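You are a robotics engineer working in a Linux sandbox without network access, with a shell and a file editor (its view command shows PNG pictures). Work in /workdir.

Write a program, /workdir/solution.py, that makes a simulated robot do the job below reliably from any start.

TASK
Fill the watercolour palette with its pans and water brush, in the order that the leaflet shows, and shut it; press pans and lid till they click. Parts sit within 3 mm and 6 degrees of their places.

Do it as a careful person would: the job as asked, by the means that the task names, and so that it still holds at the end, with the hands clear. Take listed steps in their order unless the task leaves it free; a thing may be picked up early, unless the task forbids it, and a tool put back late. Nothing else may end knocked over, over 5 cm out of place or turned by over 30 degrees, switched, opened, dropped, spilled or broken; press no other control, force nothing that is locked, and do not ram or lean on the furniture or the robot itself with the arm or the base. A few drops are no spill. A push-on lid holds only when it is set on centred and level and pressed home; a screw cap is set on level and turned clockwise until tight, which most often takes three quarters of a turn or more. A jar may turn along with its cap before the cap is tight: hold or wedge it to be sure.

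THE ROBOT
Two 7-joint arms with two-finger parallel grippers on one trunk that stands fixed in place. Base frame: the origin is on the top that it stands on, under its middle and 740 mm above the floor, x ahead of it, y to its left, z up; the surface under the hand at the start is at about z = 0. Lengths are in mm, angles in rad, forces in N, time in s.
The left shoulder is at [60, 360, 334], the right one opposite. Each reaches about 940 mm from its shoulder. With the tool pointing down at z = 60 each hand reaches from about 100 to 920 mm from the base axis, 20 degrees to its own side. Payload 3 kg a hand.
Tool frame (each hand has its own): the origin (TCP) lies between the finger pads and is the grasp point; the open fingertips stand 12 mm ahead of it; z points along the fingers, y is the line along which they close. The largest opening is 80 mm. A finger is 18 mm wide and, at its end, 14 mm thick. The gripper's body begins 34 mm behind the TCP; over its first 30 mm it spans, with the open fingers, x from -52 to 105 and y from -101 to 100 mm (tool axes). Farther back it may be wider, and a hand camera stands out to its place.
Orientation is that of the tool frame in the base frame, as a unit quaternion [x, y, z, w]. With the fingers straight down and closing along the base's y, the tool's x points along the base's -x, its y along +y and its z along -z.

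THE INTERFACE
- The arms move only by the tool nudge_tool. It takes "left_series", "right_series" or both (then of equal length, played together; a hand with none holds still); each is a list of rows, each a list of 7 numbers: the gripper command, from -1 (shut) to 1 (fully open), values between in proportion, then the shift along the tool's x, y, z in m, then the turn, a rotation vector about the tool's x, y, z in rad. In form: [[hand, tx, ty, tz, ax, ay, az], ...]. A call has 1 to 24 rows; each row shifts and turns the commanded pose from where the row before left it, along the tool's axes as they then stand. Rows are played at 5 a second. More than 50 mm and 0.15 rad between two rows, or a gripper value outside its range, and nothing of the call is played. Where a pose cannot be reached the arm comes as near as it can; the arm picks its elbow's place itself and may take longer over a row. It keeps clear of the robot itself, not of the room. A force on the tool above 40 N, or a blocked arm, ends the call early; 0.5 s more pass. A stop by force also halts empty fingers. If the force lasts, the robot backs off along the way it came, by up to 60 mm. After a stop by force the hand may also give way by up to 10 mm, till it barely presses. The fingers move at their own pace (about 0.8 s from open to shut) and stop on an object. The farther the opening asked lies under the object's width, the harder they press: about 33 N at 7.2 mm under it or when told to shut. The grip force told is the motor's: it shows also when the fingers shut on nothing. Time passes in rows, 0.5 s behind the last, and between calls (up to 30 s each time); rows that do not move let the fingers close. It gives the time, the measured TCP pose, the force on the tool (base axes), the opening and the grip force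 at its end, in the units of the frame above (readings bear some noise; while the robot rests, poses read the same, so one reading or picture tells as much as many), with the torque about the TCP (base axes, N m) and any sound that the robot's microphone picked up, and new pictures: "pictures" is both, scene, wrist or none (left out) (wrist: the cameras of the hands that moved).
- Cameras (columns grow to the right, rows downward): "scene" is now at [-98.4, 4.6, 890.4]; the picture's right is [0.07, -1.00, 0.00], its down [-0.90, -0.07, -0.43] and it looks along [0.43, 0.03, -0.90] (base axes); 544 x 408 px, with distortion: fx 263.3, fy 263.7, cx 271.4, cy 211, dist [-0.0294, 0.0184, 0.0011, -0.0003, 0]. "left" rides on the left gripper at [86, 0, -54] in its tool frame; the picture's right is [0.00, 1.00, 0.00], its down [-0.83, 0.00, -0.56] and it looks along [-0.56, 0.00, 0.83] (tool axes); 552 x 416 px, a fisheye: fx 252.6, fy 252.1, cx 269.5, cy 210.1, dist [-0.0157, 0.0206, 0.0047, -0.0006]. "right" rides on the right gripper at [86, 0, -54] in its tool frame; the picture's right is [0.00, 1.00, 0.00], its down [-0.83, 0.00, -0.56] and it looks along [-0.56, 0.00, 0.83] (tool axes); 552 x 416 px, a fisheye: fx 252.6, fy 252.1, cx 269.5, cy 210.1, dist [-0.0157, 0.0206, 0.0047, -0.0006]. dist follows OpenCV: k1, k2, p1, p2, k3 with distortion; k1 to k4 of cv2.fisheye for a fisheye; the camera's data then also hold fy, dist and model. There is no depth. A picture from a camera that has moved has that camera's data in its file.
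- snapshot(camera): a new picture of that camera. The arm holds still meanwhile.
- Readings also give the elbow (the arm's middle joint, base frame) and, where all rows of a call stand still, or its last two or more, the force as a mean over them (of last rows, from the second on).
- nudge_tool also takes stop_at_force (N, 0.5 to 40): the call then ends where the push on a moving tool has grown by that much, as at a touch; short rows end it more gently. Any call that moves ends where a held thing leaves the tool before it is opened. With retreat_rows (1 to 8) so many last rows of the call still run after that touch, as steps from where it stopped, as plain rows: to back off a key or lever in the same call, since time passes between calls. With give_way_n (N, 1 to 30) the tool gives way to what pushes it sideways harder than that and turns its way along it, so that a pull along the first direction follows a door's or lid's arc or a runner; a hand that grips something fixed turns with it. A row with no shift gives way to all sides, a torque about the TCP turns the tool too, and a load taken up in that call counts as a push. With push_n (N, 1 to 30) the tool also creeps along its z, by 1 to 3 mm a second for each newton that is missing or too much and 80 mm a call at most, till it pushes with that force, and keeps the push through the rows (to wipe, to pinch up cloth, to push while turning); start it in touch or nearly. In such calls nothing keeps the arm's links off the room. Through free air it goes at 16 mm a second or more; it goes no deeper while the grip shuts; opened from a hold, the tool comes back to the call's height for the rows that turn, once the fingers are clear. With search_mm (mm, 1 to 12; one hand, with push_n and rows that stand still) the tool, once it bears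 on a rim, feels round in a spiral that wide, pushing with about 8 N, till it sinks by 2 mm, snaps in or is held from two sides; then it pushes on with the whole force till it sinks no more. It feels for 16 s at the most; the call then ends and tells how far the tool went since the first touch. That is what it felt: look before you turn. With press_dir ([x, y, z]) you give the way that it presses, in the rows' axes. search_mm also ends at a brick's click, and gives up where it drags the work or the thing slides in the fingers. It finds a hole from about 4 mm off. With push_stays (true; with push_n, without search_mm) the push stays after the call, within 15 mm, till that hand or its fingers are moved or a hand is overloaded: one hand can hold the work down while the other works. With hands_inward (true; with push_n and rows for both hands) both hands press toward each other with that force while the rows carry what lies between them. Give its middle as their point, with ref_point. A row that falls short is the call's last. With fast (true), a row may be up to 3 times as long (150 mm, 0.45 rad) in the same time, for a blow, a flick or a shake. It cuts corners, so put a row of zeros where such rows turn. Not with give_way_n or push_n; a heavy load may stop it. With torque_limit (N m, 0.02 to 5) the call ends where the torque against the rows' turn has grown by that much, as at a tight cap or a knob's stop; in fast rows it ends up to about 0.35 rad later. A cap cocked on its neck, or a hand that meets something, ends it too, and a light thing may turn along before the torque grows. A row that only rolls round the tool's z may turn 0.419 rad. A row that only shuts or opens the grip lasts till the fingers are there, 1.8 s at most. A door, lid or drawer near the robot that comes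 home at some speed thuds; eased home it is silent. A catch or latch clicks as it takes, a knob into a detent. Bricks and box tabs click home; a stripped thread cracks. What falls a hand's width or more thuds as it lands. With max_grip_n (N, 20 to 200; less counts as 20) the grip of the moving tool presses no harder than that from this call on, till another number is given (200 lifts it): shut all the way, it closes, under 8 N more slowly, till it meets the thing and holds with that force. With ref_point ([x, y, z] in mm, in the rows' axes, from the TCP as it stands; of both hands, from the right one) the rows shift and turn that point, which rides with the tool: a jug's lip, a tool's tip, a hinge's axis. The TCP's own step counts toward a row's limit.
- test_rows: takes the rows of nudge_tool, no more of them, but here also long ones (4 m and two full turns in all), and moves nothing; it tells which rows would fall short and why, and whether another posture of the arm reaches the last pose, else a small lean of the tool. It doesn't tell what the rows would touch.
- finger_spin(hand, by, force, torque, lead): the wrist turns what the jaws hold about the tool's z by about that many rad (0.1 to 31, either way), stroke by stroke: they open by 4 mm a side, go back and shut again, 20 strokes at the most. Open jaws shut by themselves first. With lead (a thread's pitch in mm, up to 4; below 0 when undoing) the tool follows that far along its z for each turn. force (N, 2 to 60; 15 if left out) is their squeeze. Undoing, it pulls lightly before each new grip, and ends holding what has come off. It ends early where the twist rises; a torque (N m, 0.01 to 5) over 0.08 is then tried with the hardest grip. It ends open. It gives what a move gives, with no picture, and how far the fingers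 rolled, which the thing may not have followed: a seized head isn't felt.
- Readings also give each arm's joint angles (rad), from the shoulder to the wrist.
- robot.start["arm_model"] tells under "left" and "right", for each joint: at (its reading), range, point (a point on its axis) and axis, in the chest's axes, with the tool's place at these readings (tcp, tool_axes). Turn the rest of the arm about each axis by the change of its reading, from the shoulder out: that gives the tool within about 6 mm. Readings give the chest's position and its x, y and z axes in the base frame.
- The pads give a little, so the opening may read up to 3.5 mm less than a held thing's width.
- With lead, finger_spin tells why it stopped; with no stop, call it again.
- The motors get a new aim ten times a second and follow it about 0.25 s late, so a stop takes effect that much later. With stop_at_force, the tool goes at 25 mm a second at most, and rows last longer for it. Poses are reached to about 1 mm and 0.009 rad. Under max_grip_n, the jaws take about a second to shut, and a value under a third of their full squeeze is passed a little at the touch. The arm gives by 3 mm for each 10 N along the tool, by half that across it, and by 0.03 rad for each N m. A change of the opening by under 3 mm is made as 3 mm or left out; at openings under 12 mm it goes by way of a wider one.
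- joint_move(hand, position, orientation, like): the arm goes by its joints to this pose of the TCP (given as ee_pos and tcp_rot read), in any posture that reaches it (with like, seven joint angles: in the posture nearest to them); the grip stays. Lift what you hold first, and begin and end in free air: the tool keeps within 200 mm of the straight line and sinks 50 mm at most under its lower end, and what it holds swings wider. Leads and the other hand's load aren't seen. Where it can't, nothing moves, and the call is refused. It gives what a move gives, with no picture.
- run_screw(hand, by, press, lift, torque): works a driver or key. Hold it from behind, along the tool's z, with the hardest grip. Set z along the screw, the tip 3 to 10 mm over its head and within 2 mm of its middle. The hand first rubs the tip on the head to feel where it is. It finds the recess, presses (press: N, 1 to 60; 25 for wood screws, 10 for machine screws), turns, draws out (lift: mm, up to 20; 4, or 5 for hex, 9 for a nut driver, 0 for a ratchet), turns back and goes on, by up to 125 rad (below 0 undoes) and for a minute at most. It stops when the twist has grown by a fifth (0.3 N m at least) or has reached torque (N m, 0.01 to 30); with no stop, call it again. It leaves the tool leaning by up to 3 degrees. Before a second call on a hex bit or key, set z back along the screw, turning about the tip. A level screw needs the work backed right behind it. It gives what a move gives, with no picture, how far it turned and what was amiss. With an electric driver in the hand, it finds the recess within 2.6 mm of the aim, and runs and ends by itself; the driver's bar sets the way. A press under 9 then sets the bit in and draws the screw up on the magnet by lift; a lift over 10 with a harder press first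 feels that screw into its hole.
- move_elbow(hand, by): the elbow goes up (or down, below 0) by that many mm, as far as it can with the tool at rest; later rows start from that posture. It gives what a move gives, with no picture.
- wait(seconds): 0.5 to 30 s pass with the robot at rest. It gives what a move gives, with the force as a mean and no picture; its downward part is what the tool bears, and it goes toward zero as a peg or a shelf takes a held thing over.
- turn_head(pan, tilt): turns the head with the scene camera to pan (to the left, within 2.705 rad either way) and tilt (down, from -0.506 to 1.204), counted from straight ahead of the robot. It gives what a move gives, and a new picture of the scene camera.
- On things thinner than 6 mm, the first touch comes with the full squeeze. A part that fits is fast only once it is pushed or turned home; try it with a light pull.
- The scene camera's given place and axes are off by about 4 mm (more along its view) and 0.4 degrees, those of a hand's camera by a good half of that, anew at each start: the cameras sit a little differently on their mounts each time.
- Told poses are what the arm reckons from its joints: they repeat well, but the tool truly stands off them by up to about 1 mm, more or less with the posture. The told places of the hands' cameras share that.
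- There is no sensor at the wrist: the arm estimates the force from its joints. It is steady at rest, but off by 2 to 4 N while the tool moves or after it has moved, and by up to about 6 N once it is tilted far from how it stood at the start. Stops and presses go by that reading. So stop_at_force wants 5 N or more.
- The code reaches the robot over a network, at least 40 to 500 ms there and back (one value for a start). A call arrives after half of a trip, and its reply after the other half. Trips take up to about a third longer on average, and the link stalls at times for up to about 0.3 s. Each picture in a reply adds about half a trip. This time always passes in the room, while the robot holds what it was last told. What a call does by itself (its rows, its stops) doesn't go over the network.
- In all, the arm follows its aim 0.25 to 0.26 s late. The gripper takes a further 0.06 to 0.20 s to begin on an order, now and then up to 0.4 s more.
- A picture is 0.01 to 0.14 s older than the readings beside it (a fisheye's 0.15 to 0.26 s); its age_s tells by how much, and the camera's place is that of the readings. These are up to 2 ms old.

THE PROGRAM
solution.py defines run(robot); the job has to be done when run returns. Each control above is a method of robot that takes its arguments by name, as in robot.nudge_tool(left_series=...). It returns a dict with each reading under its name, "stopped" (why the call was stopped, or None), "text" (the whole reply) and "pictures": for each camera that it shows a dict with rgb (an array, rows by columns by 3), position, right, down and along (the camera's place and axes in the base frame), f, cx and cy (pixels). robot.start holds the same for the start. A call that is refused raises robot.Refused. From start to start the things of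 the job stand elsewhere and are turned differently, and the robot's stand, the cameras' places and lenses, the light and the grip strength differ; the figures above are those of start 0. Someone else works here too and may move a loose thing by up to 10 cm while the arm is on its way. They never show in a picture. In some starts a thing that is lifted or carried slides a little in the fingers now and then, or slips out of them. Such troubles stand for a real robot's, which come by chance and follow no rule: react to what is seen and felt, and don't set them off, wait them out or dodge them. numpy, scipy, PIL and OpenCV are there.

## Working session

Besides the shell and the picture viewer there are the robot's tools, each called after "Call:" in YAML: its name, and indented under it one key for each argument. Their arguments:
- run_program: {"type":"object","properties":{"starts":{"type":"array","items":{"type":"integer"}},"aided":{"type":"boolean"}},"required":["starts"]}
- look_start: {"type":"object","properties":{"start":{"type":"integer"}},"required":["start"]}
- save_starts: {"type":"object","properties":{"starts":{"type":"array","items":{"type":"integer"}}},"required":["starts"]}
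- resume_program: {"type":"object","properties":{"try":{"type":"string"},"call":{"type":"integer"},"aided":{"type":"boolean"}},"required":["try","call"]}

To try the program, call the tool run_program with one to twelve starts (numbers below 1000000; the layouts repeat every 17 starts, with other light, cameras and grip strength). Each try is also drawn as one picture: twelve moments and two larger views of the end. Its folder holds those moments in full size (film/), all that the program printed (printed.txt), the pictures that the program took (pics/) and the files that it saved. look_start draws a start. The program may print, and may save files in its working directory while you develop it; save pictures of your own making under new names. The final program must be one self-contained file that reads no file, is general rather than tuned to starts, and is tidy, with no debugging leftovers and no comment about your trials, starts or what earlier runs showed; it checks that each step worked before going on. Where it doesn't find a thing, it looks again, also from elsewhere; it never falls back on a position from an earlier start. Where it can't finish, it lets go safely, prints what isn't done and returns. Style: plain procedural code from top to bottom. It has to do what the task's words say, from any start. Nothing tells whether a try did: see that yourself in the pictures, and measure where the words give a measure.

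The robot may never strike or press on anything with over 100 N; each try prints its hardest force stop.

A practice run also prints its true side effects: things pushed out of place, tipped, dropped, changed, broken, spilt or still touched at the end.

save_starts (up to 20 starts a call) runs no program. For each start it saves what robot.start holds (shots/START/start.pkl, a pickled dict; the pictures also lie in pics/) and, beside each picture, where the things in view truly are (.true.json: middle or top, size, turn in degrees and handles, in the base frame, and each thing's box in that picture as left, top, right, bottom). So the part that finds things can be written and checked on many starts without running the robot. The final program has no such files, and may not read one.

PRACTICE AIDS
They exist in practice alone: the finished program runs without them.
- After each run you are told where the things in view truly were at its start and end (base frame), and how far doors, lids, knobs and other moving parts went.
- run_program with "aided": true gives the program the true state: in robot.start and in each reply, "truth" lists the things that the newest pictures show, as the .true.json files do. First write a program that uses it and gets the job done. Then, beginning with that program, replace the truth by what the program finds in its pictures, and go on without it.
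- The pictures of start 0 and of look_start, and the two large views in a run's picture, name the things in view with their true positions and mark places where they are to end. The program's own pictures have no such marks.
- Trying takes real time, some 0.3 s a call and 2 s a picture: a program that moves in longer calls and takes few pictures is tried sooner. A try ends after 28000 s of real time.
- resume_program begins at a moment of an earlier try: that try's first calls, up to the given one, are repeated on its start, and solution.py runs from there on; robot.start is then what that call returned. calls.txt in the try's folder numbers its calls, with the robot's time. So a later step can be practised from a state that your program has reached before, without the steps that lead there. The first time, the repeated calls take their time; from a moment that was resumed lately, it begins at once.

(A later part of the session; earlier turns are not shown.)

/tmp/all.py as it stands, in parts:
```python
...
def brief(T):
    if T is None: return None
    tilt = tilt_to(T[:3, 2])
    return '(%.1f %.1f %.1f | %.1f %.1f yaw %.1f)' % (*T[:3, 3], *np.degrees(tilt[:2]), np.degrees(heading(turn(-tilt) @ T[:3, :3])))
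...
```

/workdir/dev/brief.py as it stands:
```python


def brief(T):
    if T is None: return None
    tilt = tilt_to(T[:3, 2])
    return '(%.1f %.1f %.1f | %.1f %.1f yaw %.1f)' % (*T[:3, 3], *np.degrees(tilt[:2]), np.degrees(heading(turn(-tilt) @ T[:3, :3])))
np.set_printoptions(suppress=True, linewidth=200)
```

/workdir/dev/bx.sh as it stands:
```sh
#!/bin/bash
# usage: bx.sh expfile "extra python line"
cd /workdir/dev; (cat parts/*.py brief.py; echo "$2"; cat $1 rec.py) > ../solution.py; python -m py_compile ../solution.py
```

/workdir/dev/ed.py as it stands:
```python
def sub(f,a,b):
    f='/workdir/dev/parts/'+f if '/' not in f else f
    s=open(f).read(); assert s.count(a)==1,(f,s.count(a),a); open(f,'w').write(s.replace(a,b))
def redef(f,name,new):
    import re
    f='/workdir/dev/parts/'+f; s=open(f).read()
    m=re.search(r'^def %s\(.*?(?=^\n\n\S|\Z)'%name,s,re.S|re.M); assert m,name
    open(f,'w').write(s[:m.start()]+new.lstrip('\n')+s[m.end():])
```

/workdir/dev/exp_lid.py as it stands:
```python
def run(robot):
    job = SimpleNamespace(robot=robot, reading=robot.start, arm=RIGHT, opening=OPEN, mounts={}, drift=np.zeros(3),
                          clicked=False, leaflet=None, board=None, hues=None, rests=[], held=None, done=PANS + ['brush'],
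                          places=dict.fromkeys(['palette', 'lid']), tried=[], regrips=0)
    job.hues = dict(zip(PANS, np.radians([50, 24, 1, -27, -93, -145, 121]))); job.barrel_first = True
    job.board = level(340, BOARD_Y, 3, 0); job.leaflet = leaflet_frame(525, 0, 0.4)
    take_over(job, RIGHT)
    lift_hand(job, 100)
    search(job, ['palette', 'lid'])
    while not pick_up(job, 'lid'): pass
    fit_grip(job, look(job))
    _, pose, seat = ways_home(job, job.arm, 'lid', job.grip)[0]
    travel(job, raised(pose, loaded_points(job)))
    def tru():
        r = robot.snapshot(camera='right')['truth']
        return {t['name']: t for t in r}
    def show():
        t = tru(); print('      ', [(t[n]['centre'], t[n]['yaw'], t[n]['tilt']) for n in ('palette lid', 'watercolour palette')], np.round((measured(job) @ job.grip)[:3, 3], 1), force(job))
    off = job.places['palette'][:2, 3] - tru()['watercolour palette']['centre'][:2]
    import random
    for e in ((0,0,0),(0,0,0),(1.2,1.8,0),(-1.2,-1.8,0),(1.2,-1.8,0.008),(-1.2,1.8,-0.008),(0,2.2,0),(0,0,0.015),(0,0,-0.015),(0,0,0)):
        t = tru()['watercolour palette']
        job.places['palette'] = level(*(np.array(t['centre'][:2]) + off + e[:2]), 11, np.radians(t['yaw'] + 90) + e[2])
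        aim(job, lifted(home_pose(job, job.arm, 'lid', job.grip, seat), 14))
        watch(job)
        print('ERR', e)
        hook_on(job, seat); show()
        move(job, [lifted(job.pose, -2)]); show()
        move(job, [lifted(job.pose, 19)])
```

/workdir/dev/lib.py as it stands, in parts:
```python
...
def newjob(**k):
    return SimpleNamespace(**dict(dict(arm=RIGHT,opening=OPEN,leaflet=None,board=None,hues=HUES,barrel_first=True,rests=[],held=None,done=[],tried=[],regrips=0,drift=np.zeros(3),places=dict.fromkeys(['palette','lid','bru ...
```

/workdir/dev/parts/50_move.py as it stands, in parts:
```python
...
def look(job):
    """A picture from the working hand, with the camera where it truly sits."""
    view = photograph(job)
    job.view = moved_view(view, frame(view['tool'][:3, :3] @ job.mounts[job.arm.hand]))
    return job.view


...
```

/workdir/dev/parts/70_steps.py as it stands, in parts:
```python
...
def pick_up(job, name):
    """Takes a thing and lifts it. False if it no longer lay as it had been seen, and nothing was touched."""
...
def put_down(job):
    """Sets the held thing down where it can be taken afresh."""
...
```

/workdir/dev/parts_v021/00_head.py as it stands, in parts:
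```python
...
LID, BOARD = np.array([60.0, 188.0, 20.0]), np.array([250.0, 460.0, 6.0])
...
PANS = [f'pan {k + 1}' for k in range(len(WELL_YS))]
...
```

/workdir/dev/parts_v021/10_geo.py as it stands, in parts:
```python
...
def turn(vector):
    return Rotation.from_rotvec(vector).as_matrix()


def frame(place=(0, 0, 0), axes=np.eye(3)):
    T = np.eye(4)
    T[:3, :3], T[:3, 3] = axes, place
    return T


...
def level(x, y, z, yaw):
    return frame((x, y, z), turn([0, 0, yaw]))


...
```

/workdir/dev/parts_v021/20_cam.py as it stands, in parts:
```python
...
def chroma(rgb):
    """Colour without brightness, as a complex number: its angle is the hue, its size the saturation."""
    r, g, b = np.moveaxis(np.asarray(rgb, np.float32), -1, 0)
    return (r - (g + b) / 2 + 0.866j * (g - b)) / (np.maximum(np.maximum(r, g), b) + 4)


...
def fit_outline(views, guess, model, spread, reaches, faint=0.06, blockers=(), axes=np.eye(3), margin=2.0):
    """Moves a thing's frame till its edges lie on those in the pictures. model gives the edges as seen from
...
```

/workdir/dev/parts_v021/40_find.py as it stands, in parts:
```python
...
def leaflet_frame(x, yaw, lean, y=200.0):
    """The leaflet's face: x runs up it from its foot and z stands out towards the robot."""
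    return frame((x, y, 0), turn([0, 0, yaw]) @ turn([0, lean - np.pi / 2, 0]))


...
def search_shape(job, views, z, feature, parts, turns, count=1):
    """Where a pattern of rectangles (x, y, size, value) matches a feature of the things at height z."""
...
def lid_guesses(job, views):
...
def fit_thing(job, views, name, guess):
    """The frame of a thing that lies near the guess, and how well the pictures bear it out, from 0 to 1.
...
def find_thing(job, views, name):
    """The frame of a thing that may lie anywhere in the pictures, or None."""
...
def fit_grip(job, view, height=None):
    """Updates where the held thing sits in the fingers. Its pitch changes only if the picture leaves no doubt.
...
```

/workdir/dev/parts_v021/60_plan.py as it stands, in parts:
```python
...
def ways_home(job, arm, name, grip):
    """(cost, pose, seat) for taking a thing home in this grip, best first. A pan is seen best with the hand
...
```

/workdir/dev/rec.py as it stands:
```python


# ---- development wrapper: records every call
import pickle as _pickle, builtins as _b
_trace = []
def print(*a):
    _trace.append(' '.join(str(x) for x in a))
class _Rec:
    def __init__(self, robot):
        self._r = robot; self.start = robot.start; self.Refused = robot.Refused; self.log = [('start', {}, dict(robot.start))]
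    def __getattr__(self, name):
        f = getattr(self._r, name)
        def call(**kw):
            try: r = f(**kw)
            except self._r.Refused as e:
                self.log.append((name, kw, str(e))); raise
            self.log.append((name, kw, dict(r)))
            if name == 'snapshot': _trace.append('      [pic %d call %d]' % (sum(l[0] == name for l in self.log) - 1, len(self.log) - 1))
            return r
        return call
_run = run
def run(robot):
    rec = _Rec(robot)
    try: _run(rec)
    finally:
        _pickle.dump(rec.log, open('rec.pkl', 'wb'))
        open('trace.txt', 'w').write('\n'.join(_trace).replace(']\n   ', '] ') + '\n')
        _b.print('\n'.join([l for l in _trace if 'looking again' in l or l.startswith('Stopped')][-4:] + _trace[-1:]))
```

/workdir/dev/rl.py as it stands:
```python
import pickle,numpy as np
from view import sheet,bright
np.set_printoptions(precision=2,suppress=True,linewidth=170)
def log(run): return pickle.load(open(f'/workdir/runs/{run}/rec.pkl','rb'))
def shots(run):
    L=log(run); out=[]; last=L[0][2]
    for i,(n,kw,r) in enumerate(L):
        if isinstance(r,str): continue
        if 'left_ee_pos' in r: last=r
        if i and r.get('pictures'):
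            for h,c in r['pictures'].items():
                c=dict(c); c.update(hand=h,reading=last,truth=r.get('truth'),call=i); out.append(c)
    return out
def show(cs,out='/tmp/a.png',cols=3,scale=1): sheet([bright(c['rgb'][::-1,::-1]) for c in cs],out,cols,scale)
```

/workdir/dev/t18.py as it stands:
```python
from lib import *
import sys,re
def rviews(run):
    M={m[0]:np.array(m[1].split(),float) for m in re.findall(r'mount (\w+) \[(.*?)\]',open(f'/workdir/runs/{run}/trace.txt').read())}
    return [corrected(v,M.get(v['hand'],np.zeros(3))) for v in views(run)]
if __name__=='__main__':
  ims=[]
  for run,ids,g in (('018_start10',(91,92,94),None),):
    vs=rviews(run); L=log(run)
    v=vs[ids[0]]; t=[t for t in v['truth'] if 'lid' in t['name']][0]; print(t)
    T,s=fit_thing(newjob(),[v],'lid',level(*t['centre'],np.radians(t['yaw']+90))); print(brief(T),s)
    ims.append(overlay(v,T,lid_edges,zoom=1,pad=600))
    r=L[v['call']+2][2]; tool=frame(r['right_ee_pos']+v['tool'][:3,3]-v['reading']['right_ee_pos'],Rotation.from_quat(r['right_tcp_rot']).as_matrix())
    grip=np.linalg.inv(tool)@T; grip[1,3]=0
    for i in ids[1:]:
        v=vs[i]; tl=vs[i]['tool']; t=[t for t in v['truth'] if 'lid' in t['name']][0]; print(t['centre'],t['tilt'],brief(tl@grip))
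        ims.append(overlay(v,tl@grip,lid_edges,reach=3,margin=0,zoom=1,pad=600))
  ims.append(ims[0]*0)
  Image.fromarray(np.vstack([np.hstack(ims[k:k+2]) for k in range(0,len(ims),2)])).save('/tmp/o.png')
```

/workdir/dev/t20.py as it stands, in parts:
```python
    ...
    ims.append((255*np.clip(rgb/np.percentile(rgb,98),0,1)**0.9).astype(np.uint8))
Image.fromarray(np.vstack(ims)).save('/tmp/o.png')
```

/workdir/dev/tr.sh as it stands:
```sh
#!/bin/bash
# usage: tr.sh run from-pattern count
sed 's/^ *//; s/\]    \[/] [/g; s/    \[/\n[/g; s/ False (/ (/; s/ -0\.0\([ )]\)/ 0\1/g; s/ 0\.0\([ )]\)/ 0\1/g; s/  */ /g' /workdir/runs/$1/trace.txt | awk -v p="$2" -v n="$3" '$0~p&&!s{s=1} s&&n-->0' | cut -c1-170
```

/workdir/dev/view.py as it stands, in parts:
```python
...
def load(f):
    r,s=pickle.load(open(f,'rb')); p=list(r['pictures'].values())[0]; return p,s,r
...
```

```bash
cd /workdir/dev; ./tr.sh 024_start11 'held' 120 | sed 's/\[pic [0-9]* call [0-9]*\] *//g; s/\.0\([],]\)/\1/g' | grep -v '^$' | awk '!/^hook/ || n++<2'
```

```text
held lid 59.5 True (-0.0 -17.5 12.1 | -172.2 0 yaw 90.0)
grip lid 0.64 142 (-0.4 -0.9 1.0 | -0.5 -0.1 yaw -0.3)
```

```bash
cd /workdir/dev; ./tr.sh 024_start11 '.' 120 | tail -12; ./tr.sh 021_start10 'DONE brush' 70 | grep -E 'plan|held|down|again'; ./tr.sh 021_start14 'DONE pan 7' 70 | grep -E 'plan|held|down|again|refit brush'
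```

```text
[pic 1 call 11] [pic 2 call 15] refit palette 0 True (260.2 392.2 11.5 | 0.1 -0.1 yaw -0.7)
refit lid 0 True (360.5 389.3 14.9 | 0.2 -2.1 yaw 0)
plan lid right 2.86 [360.01 417.27 27.89 0.27 -0.04 1.57] 80 [260.52 420.15 32.44 0.26 -0.01 1.56] [pic 3 call 21] refit palette 0.8 (261.1 392.7 9.9 | 0 0.0 yaw -0.5)
[pic 4 call 25] refit lid 0.9 (360.6 391.2 14.2 | -0.1 0 yaw -0.2)
[pic 5 call 28] refit lid 0.71 (360.6 391.4 14.2 | -0.2 0 yaw -0.2)
plan lid right 4.65 [360.59 374.43 26.37 0.13 -0. 1.57] 80 None
[pic 6 call 34] refit lid 0.89 (360.6 389.3 14.3 | 0.1 0 yaw -0.2)
refit lid 0.77 (360.6 389.3 14.3 | 0 0.0 yaw -0.2)
[pic 7 call 37] refit lid 0.79 (360.7 389.1 14.3 | -0.1 0 yaw -0.2)
refit lid 0.74 (360.6 389.1 14.4 | -0.1 0 yaw -0.2)
held lid 59.5 True (-0.0 -17.5 12.1 | -172.2 0 yaw 90.0)
[pic 8 call 42] grip lid 0.64 142 (-0.4 -0.9 1.0 | -0.5 -0.1 yaw -0.3)
plan lid right 2.24 [359.41 403.44 28.44 0.14 -0.06 1.58] 80 [261.57 405.01 31.36 0.13 0. 1.58] [pic 78 call 506] refit palette 0.84 (261.4 392.4 10.4 | 0.1 0 yaw 0.2)
plan lid right 3.3 [360.82 418.23 28.12 0.26 0. 1.57] 80 [261.28 420.34 31.43 0.26 0. 1.57] [pic 80 call 517] refit palette 0.81 (261.5 394.2 10.0 | 0.2 0 yaw 0.2)
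held lid 59.4 True (-0.0 27.3 13.2 | -165.1 0 yaw 90.0)
plan lid right 1.77 [261.25 394.47 32.99 -0.03 0. 4.71] 80 [261.49 394.18 28.96 0. 0. 1.57] [pic 87 call 574] refit palette -0.01 False None
lid: the palette has been moved; looking again
plan lid right 3.52 [264.25 390.38 36.13 -0.03 0.01 4.74] 80 None
plan lid right 4.19 [261.09 400.14 34.61 -0. 0. 4.71] 80 None
held lid 59.4 True (0.0 14.4 11.2 | -179.9 0 yaw -90.0)
down lid [374.13 230.42 28.39 0. -0. 3.14] [pic 94 call 619] refit lid 0.47 (354.9 230.8 15.9 | 0 0.1 yaw -90.0)
plan lid left 0.64 [354.92 230.79 26.87 -0. 0. -3.14] 80 [321.98 694.39 29.36 0. 0. 0. ] [pic 95 call 629] refit palette 0 False None
lid: the palette has been moved; looking again
plan lid right 1.34 [367.28 230.93 26.42 -0. -0.01 0. ] 80 [260.2 392.9 31.19 -0. -0. 1.57] [pic 98 call 648] refit palette 0.85 (261.2 392.7 10.9 | 0.1 0 yaw 0.2)
held lid 59.4 True (0.0 -0.3 11.2 | 179.9 0 yaw -90.0)
brush: there is no way to take brush; looking again
refit brush 0 True (434.5 390.0 23.8 | 0.9 0 yaw 0.5)
plan brush right 3.07 [432.45 407.83 34.96 0.41 -0.16 1.61] 30 [246.23 409.3 45.48 0.4 0.29 1.51] [pic 62 call 408] refit brush 0.87 (435.5 389.6 23.5 | 0 -0.0 yaw -0.1)
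[pic 63 call 411] refit brush 0.83 (435.4 389.4 24.2 | 0.1 0 yaw -0.1)
held brush 10.1 True (0.0 17.8 11.3 | -157.4 0 yaw 90.0)
refit brush 0.87 (243.4 391.7 18.2 | 0.1 0 yaw -0.2)
plan lid right 2.83 [358.14 417.79 28.02 0.27 -0. 1.57] 80 [260.5 419.07 32.07 0.26 0.01 1.57] [pic 69 call 442] refit palette 0.85 (260.0 391.7 10.4 | -0.1 0 yaw 0)
held lid 59.4 True (0.0 28.0 12.8 | -164.8 0 yaw 90.0)
```

```bash
cd /workdir/dev; python - <<'E'
s=open('exp_lid.py').read()
s=s.replace('''    while not pick_up(job, 'lid'): pass
    fit_grip(job, look(job))
''','''    while True:
        if pick_up(job, 'lid'):
            fit_grip(job, look(job))
            if ways_home(job, job.arm, 'lid', job.grip): break
            put_down(job)
''')
open('exp_lid.py','w').write(s)
E
./bx.sh exp_lid.py 'BOARD_Y=390'
```

```text
(no output)
```

Call:
resume_program:
  try: "021_start11"
  call: 522
  aided: true

```text
start 11: the program crashed; ended at 766 s after 92 calls; force stops 0; side effects: pan lid is still touched; picture: runs/025_start11/film.png
truly, at the start (base frame, mm): water brush middle [436.0, 390.0, 24.0], turned -180.0 degrees; watercolour pan middle [219.0, 176.0, 12.0], turned -105.0 degrees; watercolour pan middle [475.0, 415.0, 10.0], turned -161.0 degrees; watercolour pan middle [441.0, 198.0, 12.0], turned -82.0 degrees; watercolour pan middle [363.0, 578.0, 12.0], turned 36.0 degrees; watercolour pan middle [390.0, 268.0, 12.0], turned -101.0 degrees; watercolour pan middle [220.0, 597.0, 12.0], turned 52.0 degrees; watercolour pan middle [307.0, 590.0, 12.0], turned -46.0 degrees; palette lid middle [360.0, 390.0, 16.0], turned -90.0 degrees; pocket palette leaflet middle [619.0, 364.0, 133.0], turned -92.0 degrees; small board middle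 [340.0, 390.0, 12.0], turned -90.0 degrees; watercolour palette middle [260.0, 390.0, 11.0], turned -90.0 degrees; yellow t-shirt middle [310.0, -48.0, 18.0], its own corners (two of the hem, then the upper outer ends) [[355.0, 16.0, 1.0], [324.0, 76.0, 2.0], [250.0, 6.0, 44.0], [391.0, 22.0, 16.0]], the middle of its top edge [318.0, -133.0, 34.0], 29% lying open
truly, at the end (base frame, mm): water brush middle [241.0, 396.0, 18.0], turned -179.0 degrees; watercolour pan middle [263.0, 472.0, 18.0], turned 92.0 degrees; watercolour pan middle [263.0, 447.0, 18.0], turned 91.0 degrees; watercolour pan middle [264.0, 422.0, 18.0], turned 91.0 degrees; watercolour pan middle [264.0, 397.0, 18.0], turned -89.0 degrees; watercolour pan middle [265.0, 372.0, 18.0], turned -89.0 degrees; watercolour pan middle [266.0, 347.0, 18.0], turned -89.0 degrees; watercolour pan middle [266.0, 322.0, 18.0], turned -89.0 degrees; palette lid middle [255.0, 397.0, 38.0], turned -89.0 degrees; watercolour palette middle [256.0, 397.0, 11.0], turned -89.0 degrees; small board middle [340.0, 391.0, 12.0], turned -90.0 degrees; pocket palette leaflet middle [619.0, 364.0, 133.0], turned -92.0 degrees
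      [pic 20 call 91]
Traceback (most recent call last):
  File "solution.py", line 1538, in run
    try: _run(rec)
         ~~~~^^^^^
  File "solution.py", line 1509, in run
    aim(job, lifted(home_pose(job, job.arm, 'lid', job.grip, seat), 14))
    ~~~^^^^^^^^^^^^^^^^^^^^^^^^^^^^^^^^^^^^^^^^^^^^^^^^^^^^^^^^^^^^^^^^^
  File "solution.py", line 837, in aim
    move(job, [job.pose + pose - pose_for(job.arm, measured(job))], **options)
    ~~~~^^^^^^^^^^^^^^^^^^^^^^^^^^^^^^^^^^^^^^^^^^^^^^^^^^^^^^^^^^^^^^^^^^^^^^
  File "solution.py", line 831, in move
    raise RuntimeError(stop)
RuntimeError: the arm fell short
```

```bash
cd /workdir/dev; ./tr.sh 025_start11 'plan' 150 | sed 's/\[pic [0-9]* call [0-9]*\] *//g; s/\.0\([],]\)/\1/g' | grep -v '^$' | awk '!/^hook/ || n++<2'
```

```text
plan lid right 2.8 [360.19 417.44 27.66 0.27 -0.04 1.58] 80 [260.53 419.57 32.24 0.26 -0. 1.57] refit palette 0.83 (261.2 391.5 9.8 | 0 0.0 yaw -0.6)
refit lid 0.92 (360.6 390.8 14.3 | -0.1 0 yaw -0.2)
refit lid 0.7 (360.6 390.9 14.4 | -0.1 0 yaw -0.2)
held lid 59.5 True (0.0 28.6 13.1 | -164.7 0 yaw 90.0)
grip lid 0.62 67 (-0.1 0 1.1 | 0.1 0 yaw 0)
grip lid 0.57 62 (0.1 0 0 | 0.1 0 yaw 0)
ERR (0, 0, 0)
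hook [ 6.29 -5.55 13.99 0.03 0.08 -0.01] [ 0.148 0.084 -0.123 -0.002 0.001 0.004] [ 1.6 -0.3 0.9] hook [ 6.29 -5.55 13.99 0.03 0.08 -0.01] [ 0.248 0.184 -0.223 0.001 -0.0
[([259, 394, 23], -90, 0), ([260, 393, 11], -90, 0)] [259.7 394. 22.2] [4.6 1. 1.5] 
[([259, 393, 21], -90, 0), ([259, 393, 11], -90, 0)] [259.8 394. 20. ] [3.9 0.1 1.7] grip lid 0.62 67 (-0.0 0 -0.0 | 0 0
ERR (0, 0, 0)
hook [ 6.39 -5.44 13.99 0.03 0.08 -0.01] [ 0.125 -0.232 0.178 -0. -0.004 0.002] [2.2 1.3 1.2] hook [ 6.39 -5.44 13.99 0.03 0.08 -0.01] [-0.075 -0.132 0.178 -0. -0.004 0.0
[([257, 394, 23], -88, 0), ([257, 394, 11], -89, 0)] [256.9 394. 21.7] [ 2.3 -1.6 0.3] 
[([257, 394, 21], -88, 0), ([257, 394, 11], -89, 0)] [256.9 393.9 20.7] [2.8 0.6 0.3] grip lid 0.58 63 (0.0 0 0.1 | -0.1
ERR (1.2, 1.8, 0)
[([256, 397, 24], -89, 1), ([256, 396, 11], -89, 0)] [256.2 397. 23.5] [ 3. -3.5 0.6] 
[([256, 397, 22], -89, 1), ([256, 397, 11], -89, 0)] [255.9 397.3 21.4] [ 3.4 -2.3 0.6] 
```

```bash
cd /workdir/dev; cat > t22.py <<'E'
from t18 import *
import pickle
S=[]
for run in ('021_start11','021_start7','021_start10','020_start9'):
    vs=rviews(run); t=open(f'/workdir/runs/{run}/trace.txt').read(); c0=int(re.findall(r'call (\d+)',t.split('DONE brush')[0])[-1])
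    last=None
    for i,v in enumerate(vs):
        if v['call']<=c0 or v['opening']<62: continue
        tl=[x for x in v['truth'] if x['name']=='palette lid']; tp=[x for x in v['truth'] if x['name']=='watercolour palette']
        if not tl: continue
        tl=tl[0]; key=(tuple(tl['centre']),tl['yaw'],tl['tilt'])
        if key!=last: print('\n',run,key,tp[0]['centre'] if tp else None,end=': ')
        last=key; print(i,end=' ')
        S.append((run,i,v,tl,tp))
pickle.dump(S,open('/tmp/lids.pkl','wb')); print(); print(S[0][3])
E
python t22.py
```

```text
 021_start11 ((360.0, 391.0, 16.0), -90.0, 0) [261.0, 393.0, 11.0]: 79 80 81 
 021_start11 ((262.0, 397.0, 22.0), -90.0, 2) [261.0, 393.0, 11.0]: 85 
 021_start11 ((262.0, 398.0, 22.0), -90.0, 2) [261.0, 393.0, 11.0]: 86 87 88 89 90 91 92 93 94 95 96 97 98 99 100 101 102 103 104 105 106 107 
 021_start11 ((360.0, 229.0, 16.0), 180.0, 0) [261.0, 393.0, 11.0]: 108 109 110 111 112 113 114 
 021_start11 ((360.0, 305.0, 16.0), 90.0, 0) [261.0, 393.0, 11.0]: 116 117 118 119 
 021_start11 ((278.0, 379.0, 29.0), 88.0, 15) [261.0, 393.0, 11.0]: 121 122 123 124 125 126 127 128 129 130 131 132 133 134 135 136 137 138 139 140 141 142 143 144 145 146 147 148 149 150 151 152 153 154 155 156 157 158 159 160 161 162 163 164 165 166 167 168 169 170 171 172 173 174 175 176 177 178 179 180 181 182 183 184 185 186 187 188 189 190 191 
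 021_start11 ((288.0, 387.0, 25.0), 77.0, 18) [261.0, 393.0, 11.0]: 192 193 194 
 021_start7 ((360.0, 291.0, 16.0), -90.0, 0) [261.0, 293.0, 11.0]: 68 69 70 
 021_start7 ((261.0, 295.0, 23.0), -90.0, 2) [261.0, 293.0, 11.0]: 74 75 76 77 78 79 80 81 82 83 84 85 86 
 021_start7 ((290.0, 232.0, 25.0), -126.0, 18) [261.0, 293.0, 11.0]: 87 88 89 90 91 
 021_start7 ((317.0, 150.0, 16.0), -179.0, 0) [261.0, 293.0, 11.0]: 92 93 94 95 96 97 98 99 
 021_start7 ((261.0, 296.0, 23.0), 90.0, 2) [261.0, 293.0, 11.0]: 103 
 021_start7 ((261.0, 297.0, 22.0), 90.0, 2) [261.0, 293.0, 11.0]: 104 105 106 107 108 109 
 021_start7 ((318.0, 149.0, 16.0), 180.0, 0) [261.0, 293.0, 11.0]: 110 111 112 113 114 115 116 117 
 021_start7 ((261.0, 294.0, 19.0), 90.0, 0) [261.0, 294.0, 11.0]: 121 
 021_start10 ((360.0, 391.0, 16.0), -90.0, 0) [260.0, 392.0, 11.0]: 78 79 80 81 82 
 021_start10 ((260.0, 394.0, 23.0), -90.0, 2) [260.0, 392.0, 11.0]: 86 87 88 89 90 91 92 93 
 021_start10 ((367.0, 230.0, 16.0), 180.0, 0) [260.0, 392.0, 11.0]: 94 95 96 97 98 99 100 
 021_start10 ((261.0, 393.0, 19.0), -90.0, 0) [261.0, 393.0, 11.0]: 104 
 020_start9 ((361.0, 241.0, 16.0), -90.0, 0) [262.0, 243.0, 11.0]: 71 72 73 
 020_start9 ((366.0, 242.0, 16.0), -90.0, 0) [262.0, 243.0, 11.0]: 74 75 76 77 78 79 
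 020_start9 ((262.0, 243.0, 19.0), -90.0, 0) [262.0, 243.0, 11.0]: 83 
{'name': 'palette lid', 'centre': [360.0, 391.0, 16.0], 'size': [188.0, 60.0, 20.0], 'yaw': -90.0, 'tilt': 0, 'foot_top_z': [6.0, 26.0]}
```

```bash
cd /workdir/dev; cat > t23.py <<'E'
from lib import *
import pickle,sys
S=pickle.load(open('/tmp/lids.pkl','rb'))
want=[('021_start11',i) for i in (85,88,89,122,123,124,126,193)]+[('021_start7',88)]
ims=[]
for run,i,v,tl,tp in S:
    if (run,i) in want:
        im=(255*np.clip(v['rgb']/np.percentile(v['rgb'],98),0,1)**0.75).astype(np.uint8)[::-1,::-1].copy()
        cv2.putText(im,str(i),(5,20),0,0.7,(0,255,0),2); ims.append(im)
Image.fromarray(np.vstack([np.hstack(ims[k:k+3]) for k in range(0,9,3)])).save('/tmp/o.png')
E
python t23.py
```

```text
(no output)
```

View /tmp/o.png

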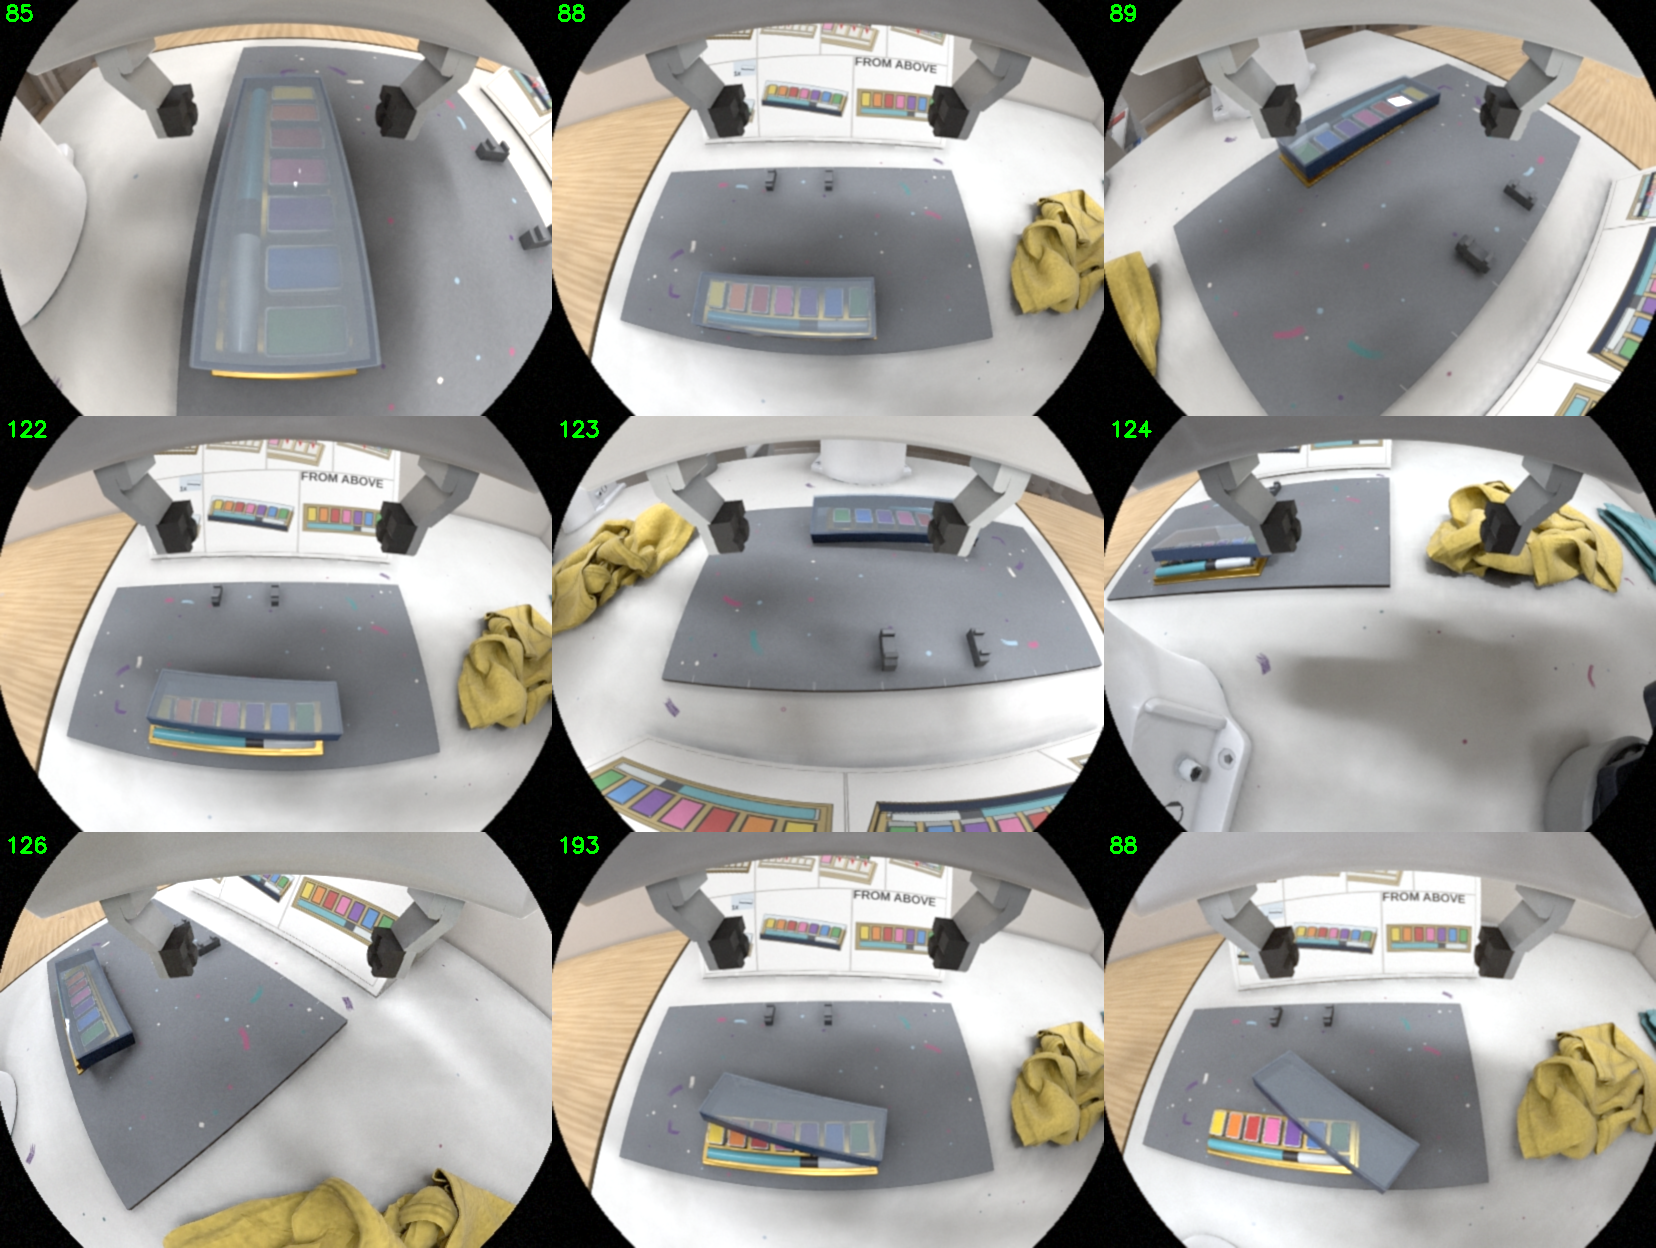

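```bash
cd /workdir/dev; cat > t24.py <<'E'
from lib import *
import pickle,sys,time,builtins
S=pickle.load(open('/tmp/lids.pkl','rb'))
D={(r,i):(v,tl,tp) for r,i,v,tl,tp in S}
sets=[('021_start11',(87,88),390),('021_start11',(94,95),390),('021_start11',(121,122),390),('021_start11',(192,193),390),('021_start7',(76,77,78),290),('021_start7',(87,88,89),290),('021_start7',(106,107,108),290),('021_start10',(88,89),390),('021_start10',(96,97),390),('020_start9',(74,75,76),240),
 ('021_start11',(89,),390),('021_start11',(126,),390),('021_start11',(123,),390),('021_start11',(86,),390)]
if __name__=='__main__':
  for run,ids,by in sets:
    ids=[i for i in ids if (run,i) in D]
    vs=[D[run,i][0] for i in ids]; tl=D[run,ids[-1]][1]
    job=newjob(board=level(340,by,3,0),leaflet=leaflet_frame(525,0,0.4),done=PANS+['brush']); job.places['palette']=level(261,by+3,11,0)
    t=time.time(); T=find_thing(job,vs,'lid'); 
    print(run,ids,tl['centre'],(tl['yaw']+180)%180-90,tl['tilt'],'->',brief(T),round(fit_thing(job,vs,'lid',T)[1],2) if T is not None else '',round(time.time()-t,1))
    if len(sys.argv)>1:
        print('     guesses',[brief(g) for g in lid_guesses(job,vs)[::2]])
        best=max((fit_outline(vs,level(*tl['centre'],np.radians(tl['yaw']+90))@frame(axes=turn(np.radians(tl['tilt'])*np.array([np.cos(a),np.sin(a),0]))),lid_edges,[2,2,2,.05,.05,.03],(3,2,1.2,1.2),0.025) for a in np.arange(24)*np.pi/12),key=lambda f:f[1])
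        print('     at truth',brief(best[0]),best[1:])
E
python t24.py 1
```

```text
021_start11 [87, 88] [262.0, 398.0, 22.0] 0.0 2 -> None  0.6
     guesses ['(242.0 510.0 16.0 | 0.0 0.0 yaw -2.0)', '(240.0 510.0 16.0 | 0.0 0.0 yaw -6.0)', '(238.0 512.0 16.0 | 0.0 0.0 yaw -10.0)']
     at truth (261.7 396.6 21.1 | -2.1 -1.2 yaw -0.3) (np.float64(0.8966202783300199), 451)
021_start11 [94, 95] [262.0, 398.0, 22.0] 0.0 2 -> None  0.6
     guesses ['(242.0 510.0 16.0 | 0.0 0.0 yaw -2.0)', '(240.0 510.0 16.0 | 0.0 0.0 yaw -6.0)', '(238.0 510.0 16.0 | 0.0 0.0 yaw -10.0)']
     at truth (261.4 396.5 21.1 | -2.1 -1.2 yaw -0.3) (np.float64(0.9085487077534792), 457)
021_start11 [121, 122] [278.0, 379.0, 29.0] -2.0 15 -> None  0.6
     guesses ['(272.0 370.0 16.0 | -0.0 0.0 yaw 2.0)', '(240.0 422.0 16.0 | -0.0 0.0 yaw 6.0)', '(258.0 368.0 16.0 | -0.0 0.0 yaw 18.0)']
     at truth (277.8 377.7 28.0 | 4.3 14.6 yaw 178.5) (np.float64(0.7619783616692427), 493)
021_start11 [192, 193] [288.0, 387.0, 25.0] -13.0 18 -> (294.2 411.2 20.9 | 2.9 14.5 yaw -13.4) 0.55 0.6
     guesses ['(296.0 410.0 16.0 | 0.0 0.0 yaw -14.0)', '(298.0 410.0 16.0 | 0.0 0.0 yaw -18.0)', '(296.0 418.0 16.0 | 0.0 0.0 yaw -10.0)']
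     at truth (287.8 385.9 23.5 | 3.5 15.0 yaw 166.7) (np.float64(0.7418856259659969), 480)
021_start7 [76, 77, 78] [261.0, 295.0, 23.0] 0.0 2 -> None  0.8
     guesses ['(240.0 416.0 16.0 | 0.0 0.0 yaw -2.0)', '(238.0 416.0 16.0 | 0.0 0.0 yaw -6.0)', '(236.0 416.0 16.0 | 0.0 0.0 yaw -10.0)']
     at truth (258.4 294.5 22.5 | -1.7 -1.7 yaw 0.2) (np.float64(0.8529411764705882), 638)
021_start7 [87, 88, 89] [290.0, 232.0, 25.0] -36.0 18 -> (288.1 231.6 23.9 | 9.6 13.0 yaw -35.7) 0.76 1.0
     guesses ['(288.0 230.0 16.0 | 0.0 0.0 yaw -34.0)', '(288.0 230.0 16.0 | 0.0 0.0 yaw -38.0)', '(286.0 232.0 16.0 | 0.0 0.0 yaw -30.0)']
     at truth (288.1 231.7 24.0 | 9.4 13.1 yaw -35.8) (np.float64(0.7776510832383124), 682)
021_start7 [106, 107, 108] [261.0, 297.0, 22.0] 0.0 2 -> (258.0 296.9 24.8 | -0.1 -0.0 yaw 0.8) 0.73 0.9
     guesses ['(244.0 294.0 16.0 | -0.0 0.0 yaw 18.0)', '(244.0 298.0 16.0 | -0.0 0.0 yaw 14.0)', '(246.0 300.0 16.0 | -0.0 0.0 yaw 10.0)']
     at truth (259.7 296.8 20.3 | -1.9 -6.2 yaw -179.6) (np.float64(0.7557980900409277), 554)
021_start10 [88, 89] [260.0, 394.0, 23.0] 0.0 2 -> None  0.6
     guesses ['(238.0 424.0 16.0 | -0.0 0.0 yaw 6.0)', '(242.0 426.0 16.0 | -0.0 0.0 yaw 2.0)', '(236.0 422.0 16.0 | -0.0 0.0 yaw 10.0)']
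     at truth (260.0 394.3 23.1 | -1.6 -1.8 yaw 0.0) (np.float64(0.9264413518886679), 466)
021_start10 [96, 97] [367.0, 230.0, 16.0] -90.0 0 -> (367.4 230.9 15.4 | -0.2 -0.4 yaw 90.1) 0.89 0.6
     guesses ['(368.0 232.0 16.0 | 0.0 0.0 yaw -90.0)', '(368.0 232.0 16.0 | -0.0 0.0 yaw 86.0)', '(368.0 232.0 16.0 | 0.0 0.0 yaw -86.0)']
     at truth (367.7 230.7 14.7 | -2.0 -1.0 yaw -89.9) (np.float64(0.8840579710144928), 610)
020_start9 [74, 75, 76] [366.0, 242.0, 16.0] 0.0 0 -> (365.9 241.8 15.7 | 0.1 -2.5 yaw -0.4) 0.83 0.9
     guesses ['(360.0 240.0 16.0 | 0.0 0.0 yaw -2.0)', '(358.0 240.0 16.0 | -0.0 0.0 yaw 2.0)', '(356.0 242.0 16.0 | 0.0 0.0 yaw -6.0)']
     at truth (365.9 241.8 15.6 | 0.1 -2.5 yaw -0.4) (np.float64(0.8672286617492097), 823)
021_start11 [89] [262.0, 398.0, 22.0] 0.0 2 -> (257.9 400.2 16.5 | 0.1 0.1 yaw -0.7) 0.59 0.4
     guesses ['(244.0 392.0 16.0 | -0.0 0.0 yaw 18.0)', '(266.0 400.0 16.0 | 0.0 0.0 yaw -2.0)', '(244.0 392.0 16.0 | -0.0 0.0 yaw 22.0)']
     at truth (261.5 397.9 21.0 | -1.8 0.9 yaw -0.8) (np.float64(0.7281553398058253), 225)
021_start11 [126] [278.0, 379.0, 29.0] -2.0 15 -> None  0.4
     guesses ['(280.0 508.0 16.0 | -0.0 0.0 yaw 30.0)', '(278.0 510.0 16.0 | -0.0 0.0 yaw 34.0)', '(282.0 506.0 16.0 | -0.0 0.0 yaw 26.0)']
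     at truth (278.2 378.2 30.7 | 4.3 14.9 yaw 178.5) (np.float64(0.7838827838827839), 214)
021_start11 [123] [278.0, 379.0, 29.0] -2.0 15 -> (232.2 351.7 16.5 | 4.0 -13.3 yaw -6.5) 0.46 0.4
     guesses ['(230.0 354.0 16.0 | -0.0 0.0 yaw 6.0)', '(230.0 358.0 16.0 | -0.0 0.0 yaw 10.0)', '(230.0 352.0 16.0 | -0.0 0.0 yaw 2.0)']
     at truth (274.1 377.9 26.0 | 5.0 18.2 yaw 177.9) (np.float64(0.8541666666666666), 164)
021_start11 [86] [262.0, 398.0, 22.0] 0.0 2 -> (261.4 387.6 21.4 | -2.6 -4.0 yaw -0.5) 0.59 0.4
     guesses ['(248.0 388.0 16.0 | -0.0 0.0 yaw 18.0)', '(248.0 388.0 16.0 | -0.0 0.0 yaw 14.0)', '(250.0 384.0 16.0 | -0.0 0.0 yaw 22.0)']
     at truth (261.7 398.0 20.9 | -2.6 -2.0 yaw -0.5) (np.float64(0.6458333333333334), 93)
```

```bash
cd /workdir/dev; python - <<'E'
from ed import *
redef('40_find.py','lid_guesses','''
def lid_guesses(job, views):
    """Where the lid's colour shows and, once it may have come to lie on the palette, places all over that."""
    def slate(rgb, seen):
        c = chroma(cv2.GaussianBlur(rgb, (0, 0), 1)) * np.exp(2.5j)
        return np.clip(c.real - np.abs(c.imag), 0, 0.25) * 4

    found = search_shape(job, views, 20, slate, [(0, 0, LID[:2] + 26, -1), (0, 0, LID[:2] + 2, 1)],
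                         np.radians(np.arange(-90, 90, 4)), 3)
    guesses = [level(x, y, z, yaw) for _, x, y, yaw in found for z in (16, 26)]
    if 'brush' in job.done:
        guesses += [job.places['palette'] @ frame((x, y, 15 if x else 11), turn([0, 0, yaw]) @ turn([0, 0.26 * np.sign(x), 0]))
                    for x, y, yaw in product(range(-45, 46, 15), range(-28, 29, 14), (0, 0.17, -0.17))]
    return guesses
''')
E
python t24.py
```

```text
021_start11 [87, 88] [262.0, 398.0, 22.0] 0.0 2 -> (261.8 395.7 20.1 | -0.3 -0.1 yaw 0.1) 0.82 4.0
021_start11 [94, 95] [262.0, 398.0, 22.0] 0.0 2 -> (261.5 396.4 21.1 | -2.1 -1.6 yaw -0.3) 0.81 3.9
021_start11 [121, 122] [278.0, 379.0, 29.0] -2.0 15 -> (277.8 377.7 27.9 | 4.4 14.5 yaw -1.5) 0.75 3.7
021_start11 [192, 193] [288.0, 387.0, 25.0] -13.0 18 -> (287.8 385.8 24.4 | 2.8 14.7 yaw -13.4) 0.72 3.6
021_start7 [76, 77, 78] [261.0, 295.0, 23.0] 0.0 2 -> (258.4 294.4 22.8 | -1.3 -2.7 yaw 0.3) 0.77 5.0
021_start7 [87, 88, 89] [290.0, 232.0, 25.0] -36.0 18 -> (288.1 231.6 23.9 | 9.6 13.0 yaw -35.7) 0.76 4.9
021_start7 [106, 107, 108] [261.0, 297.0, 22.0] 0.0 2 -> (259.7 296.9 20.2 | -0.9 -0.1 yaw 0.1) 0.62 5.0
021_start10 [88, 89] [260.0, 394.0, 23.0] 0.0 2 -> (259.8 394.5 23.3 | -0.7 -0.1 yaw 0.2) 0.78 3.4
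021_start10 [96, 97] [367.0, 230.0, 16.0] -90.0 0 -> (367.4 230.9 15.4 | -0.2 -0.4 yaw 90.1) 0.89 3.4
020_start9 [74, 75, 76] [366.0, 242.0, 16.0] 0.0 0 -> (365.9 241.8 15.7 | 0.1 -2.5 yaw -0.4) 0.83 5.0
021_start11 [89] [262.0, 398.0, 22.0] 0.0 2 -> (204.6 405.8 32.3 | -20.7 17.0 yaw 15.8) 0.69 1.9
021_start11 [126] [278.0, 379.0, 29.0] -2.0 15 -> (278.8 379.6 32.5 | 6.5 14.5 yaw -1.8) 0.73 1.9
021_start11 [123] [278.0, 379.0, 29.0] -2.0 15 -> (265.8 377.0 21.2 | 5.3 20.5 yaw -2.1) 1.0 1.7
021_start11 [86] [262.0, 398.0, 22.0] 0.0 2 -> (261.4 387.6 21.4 | -2.6 -4.0 yaw -0.5) 0.59 2.1
```

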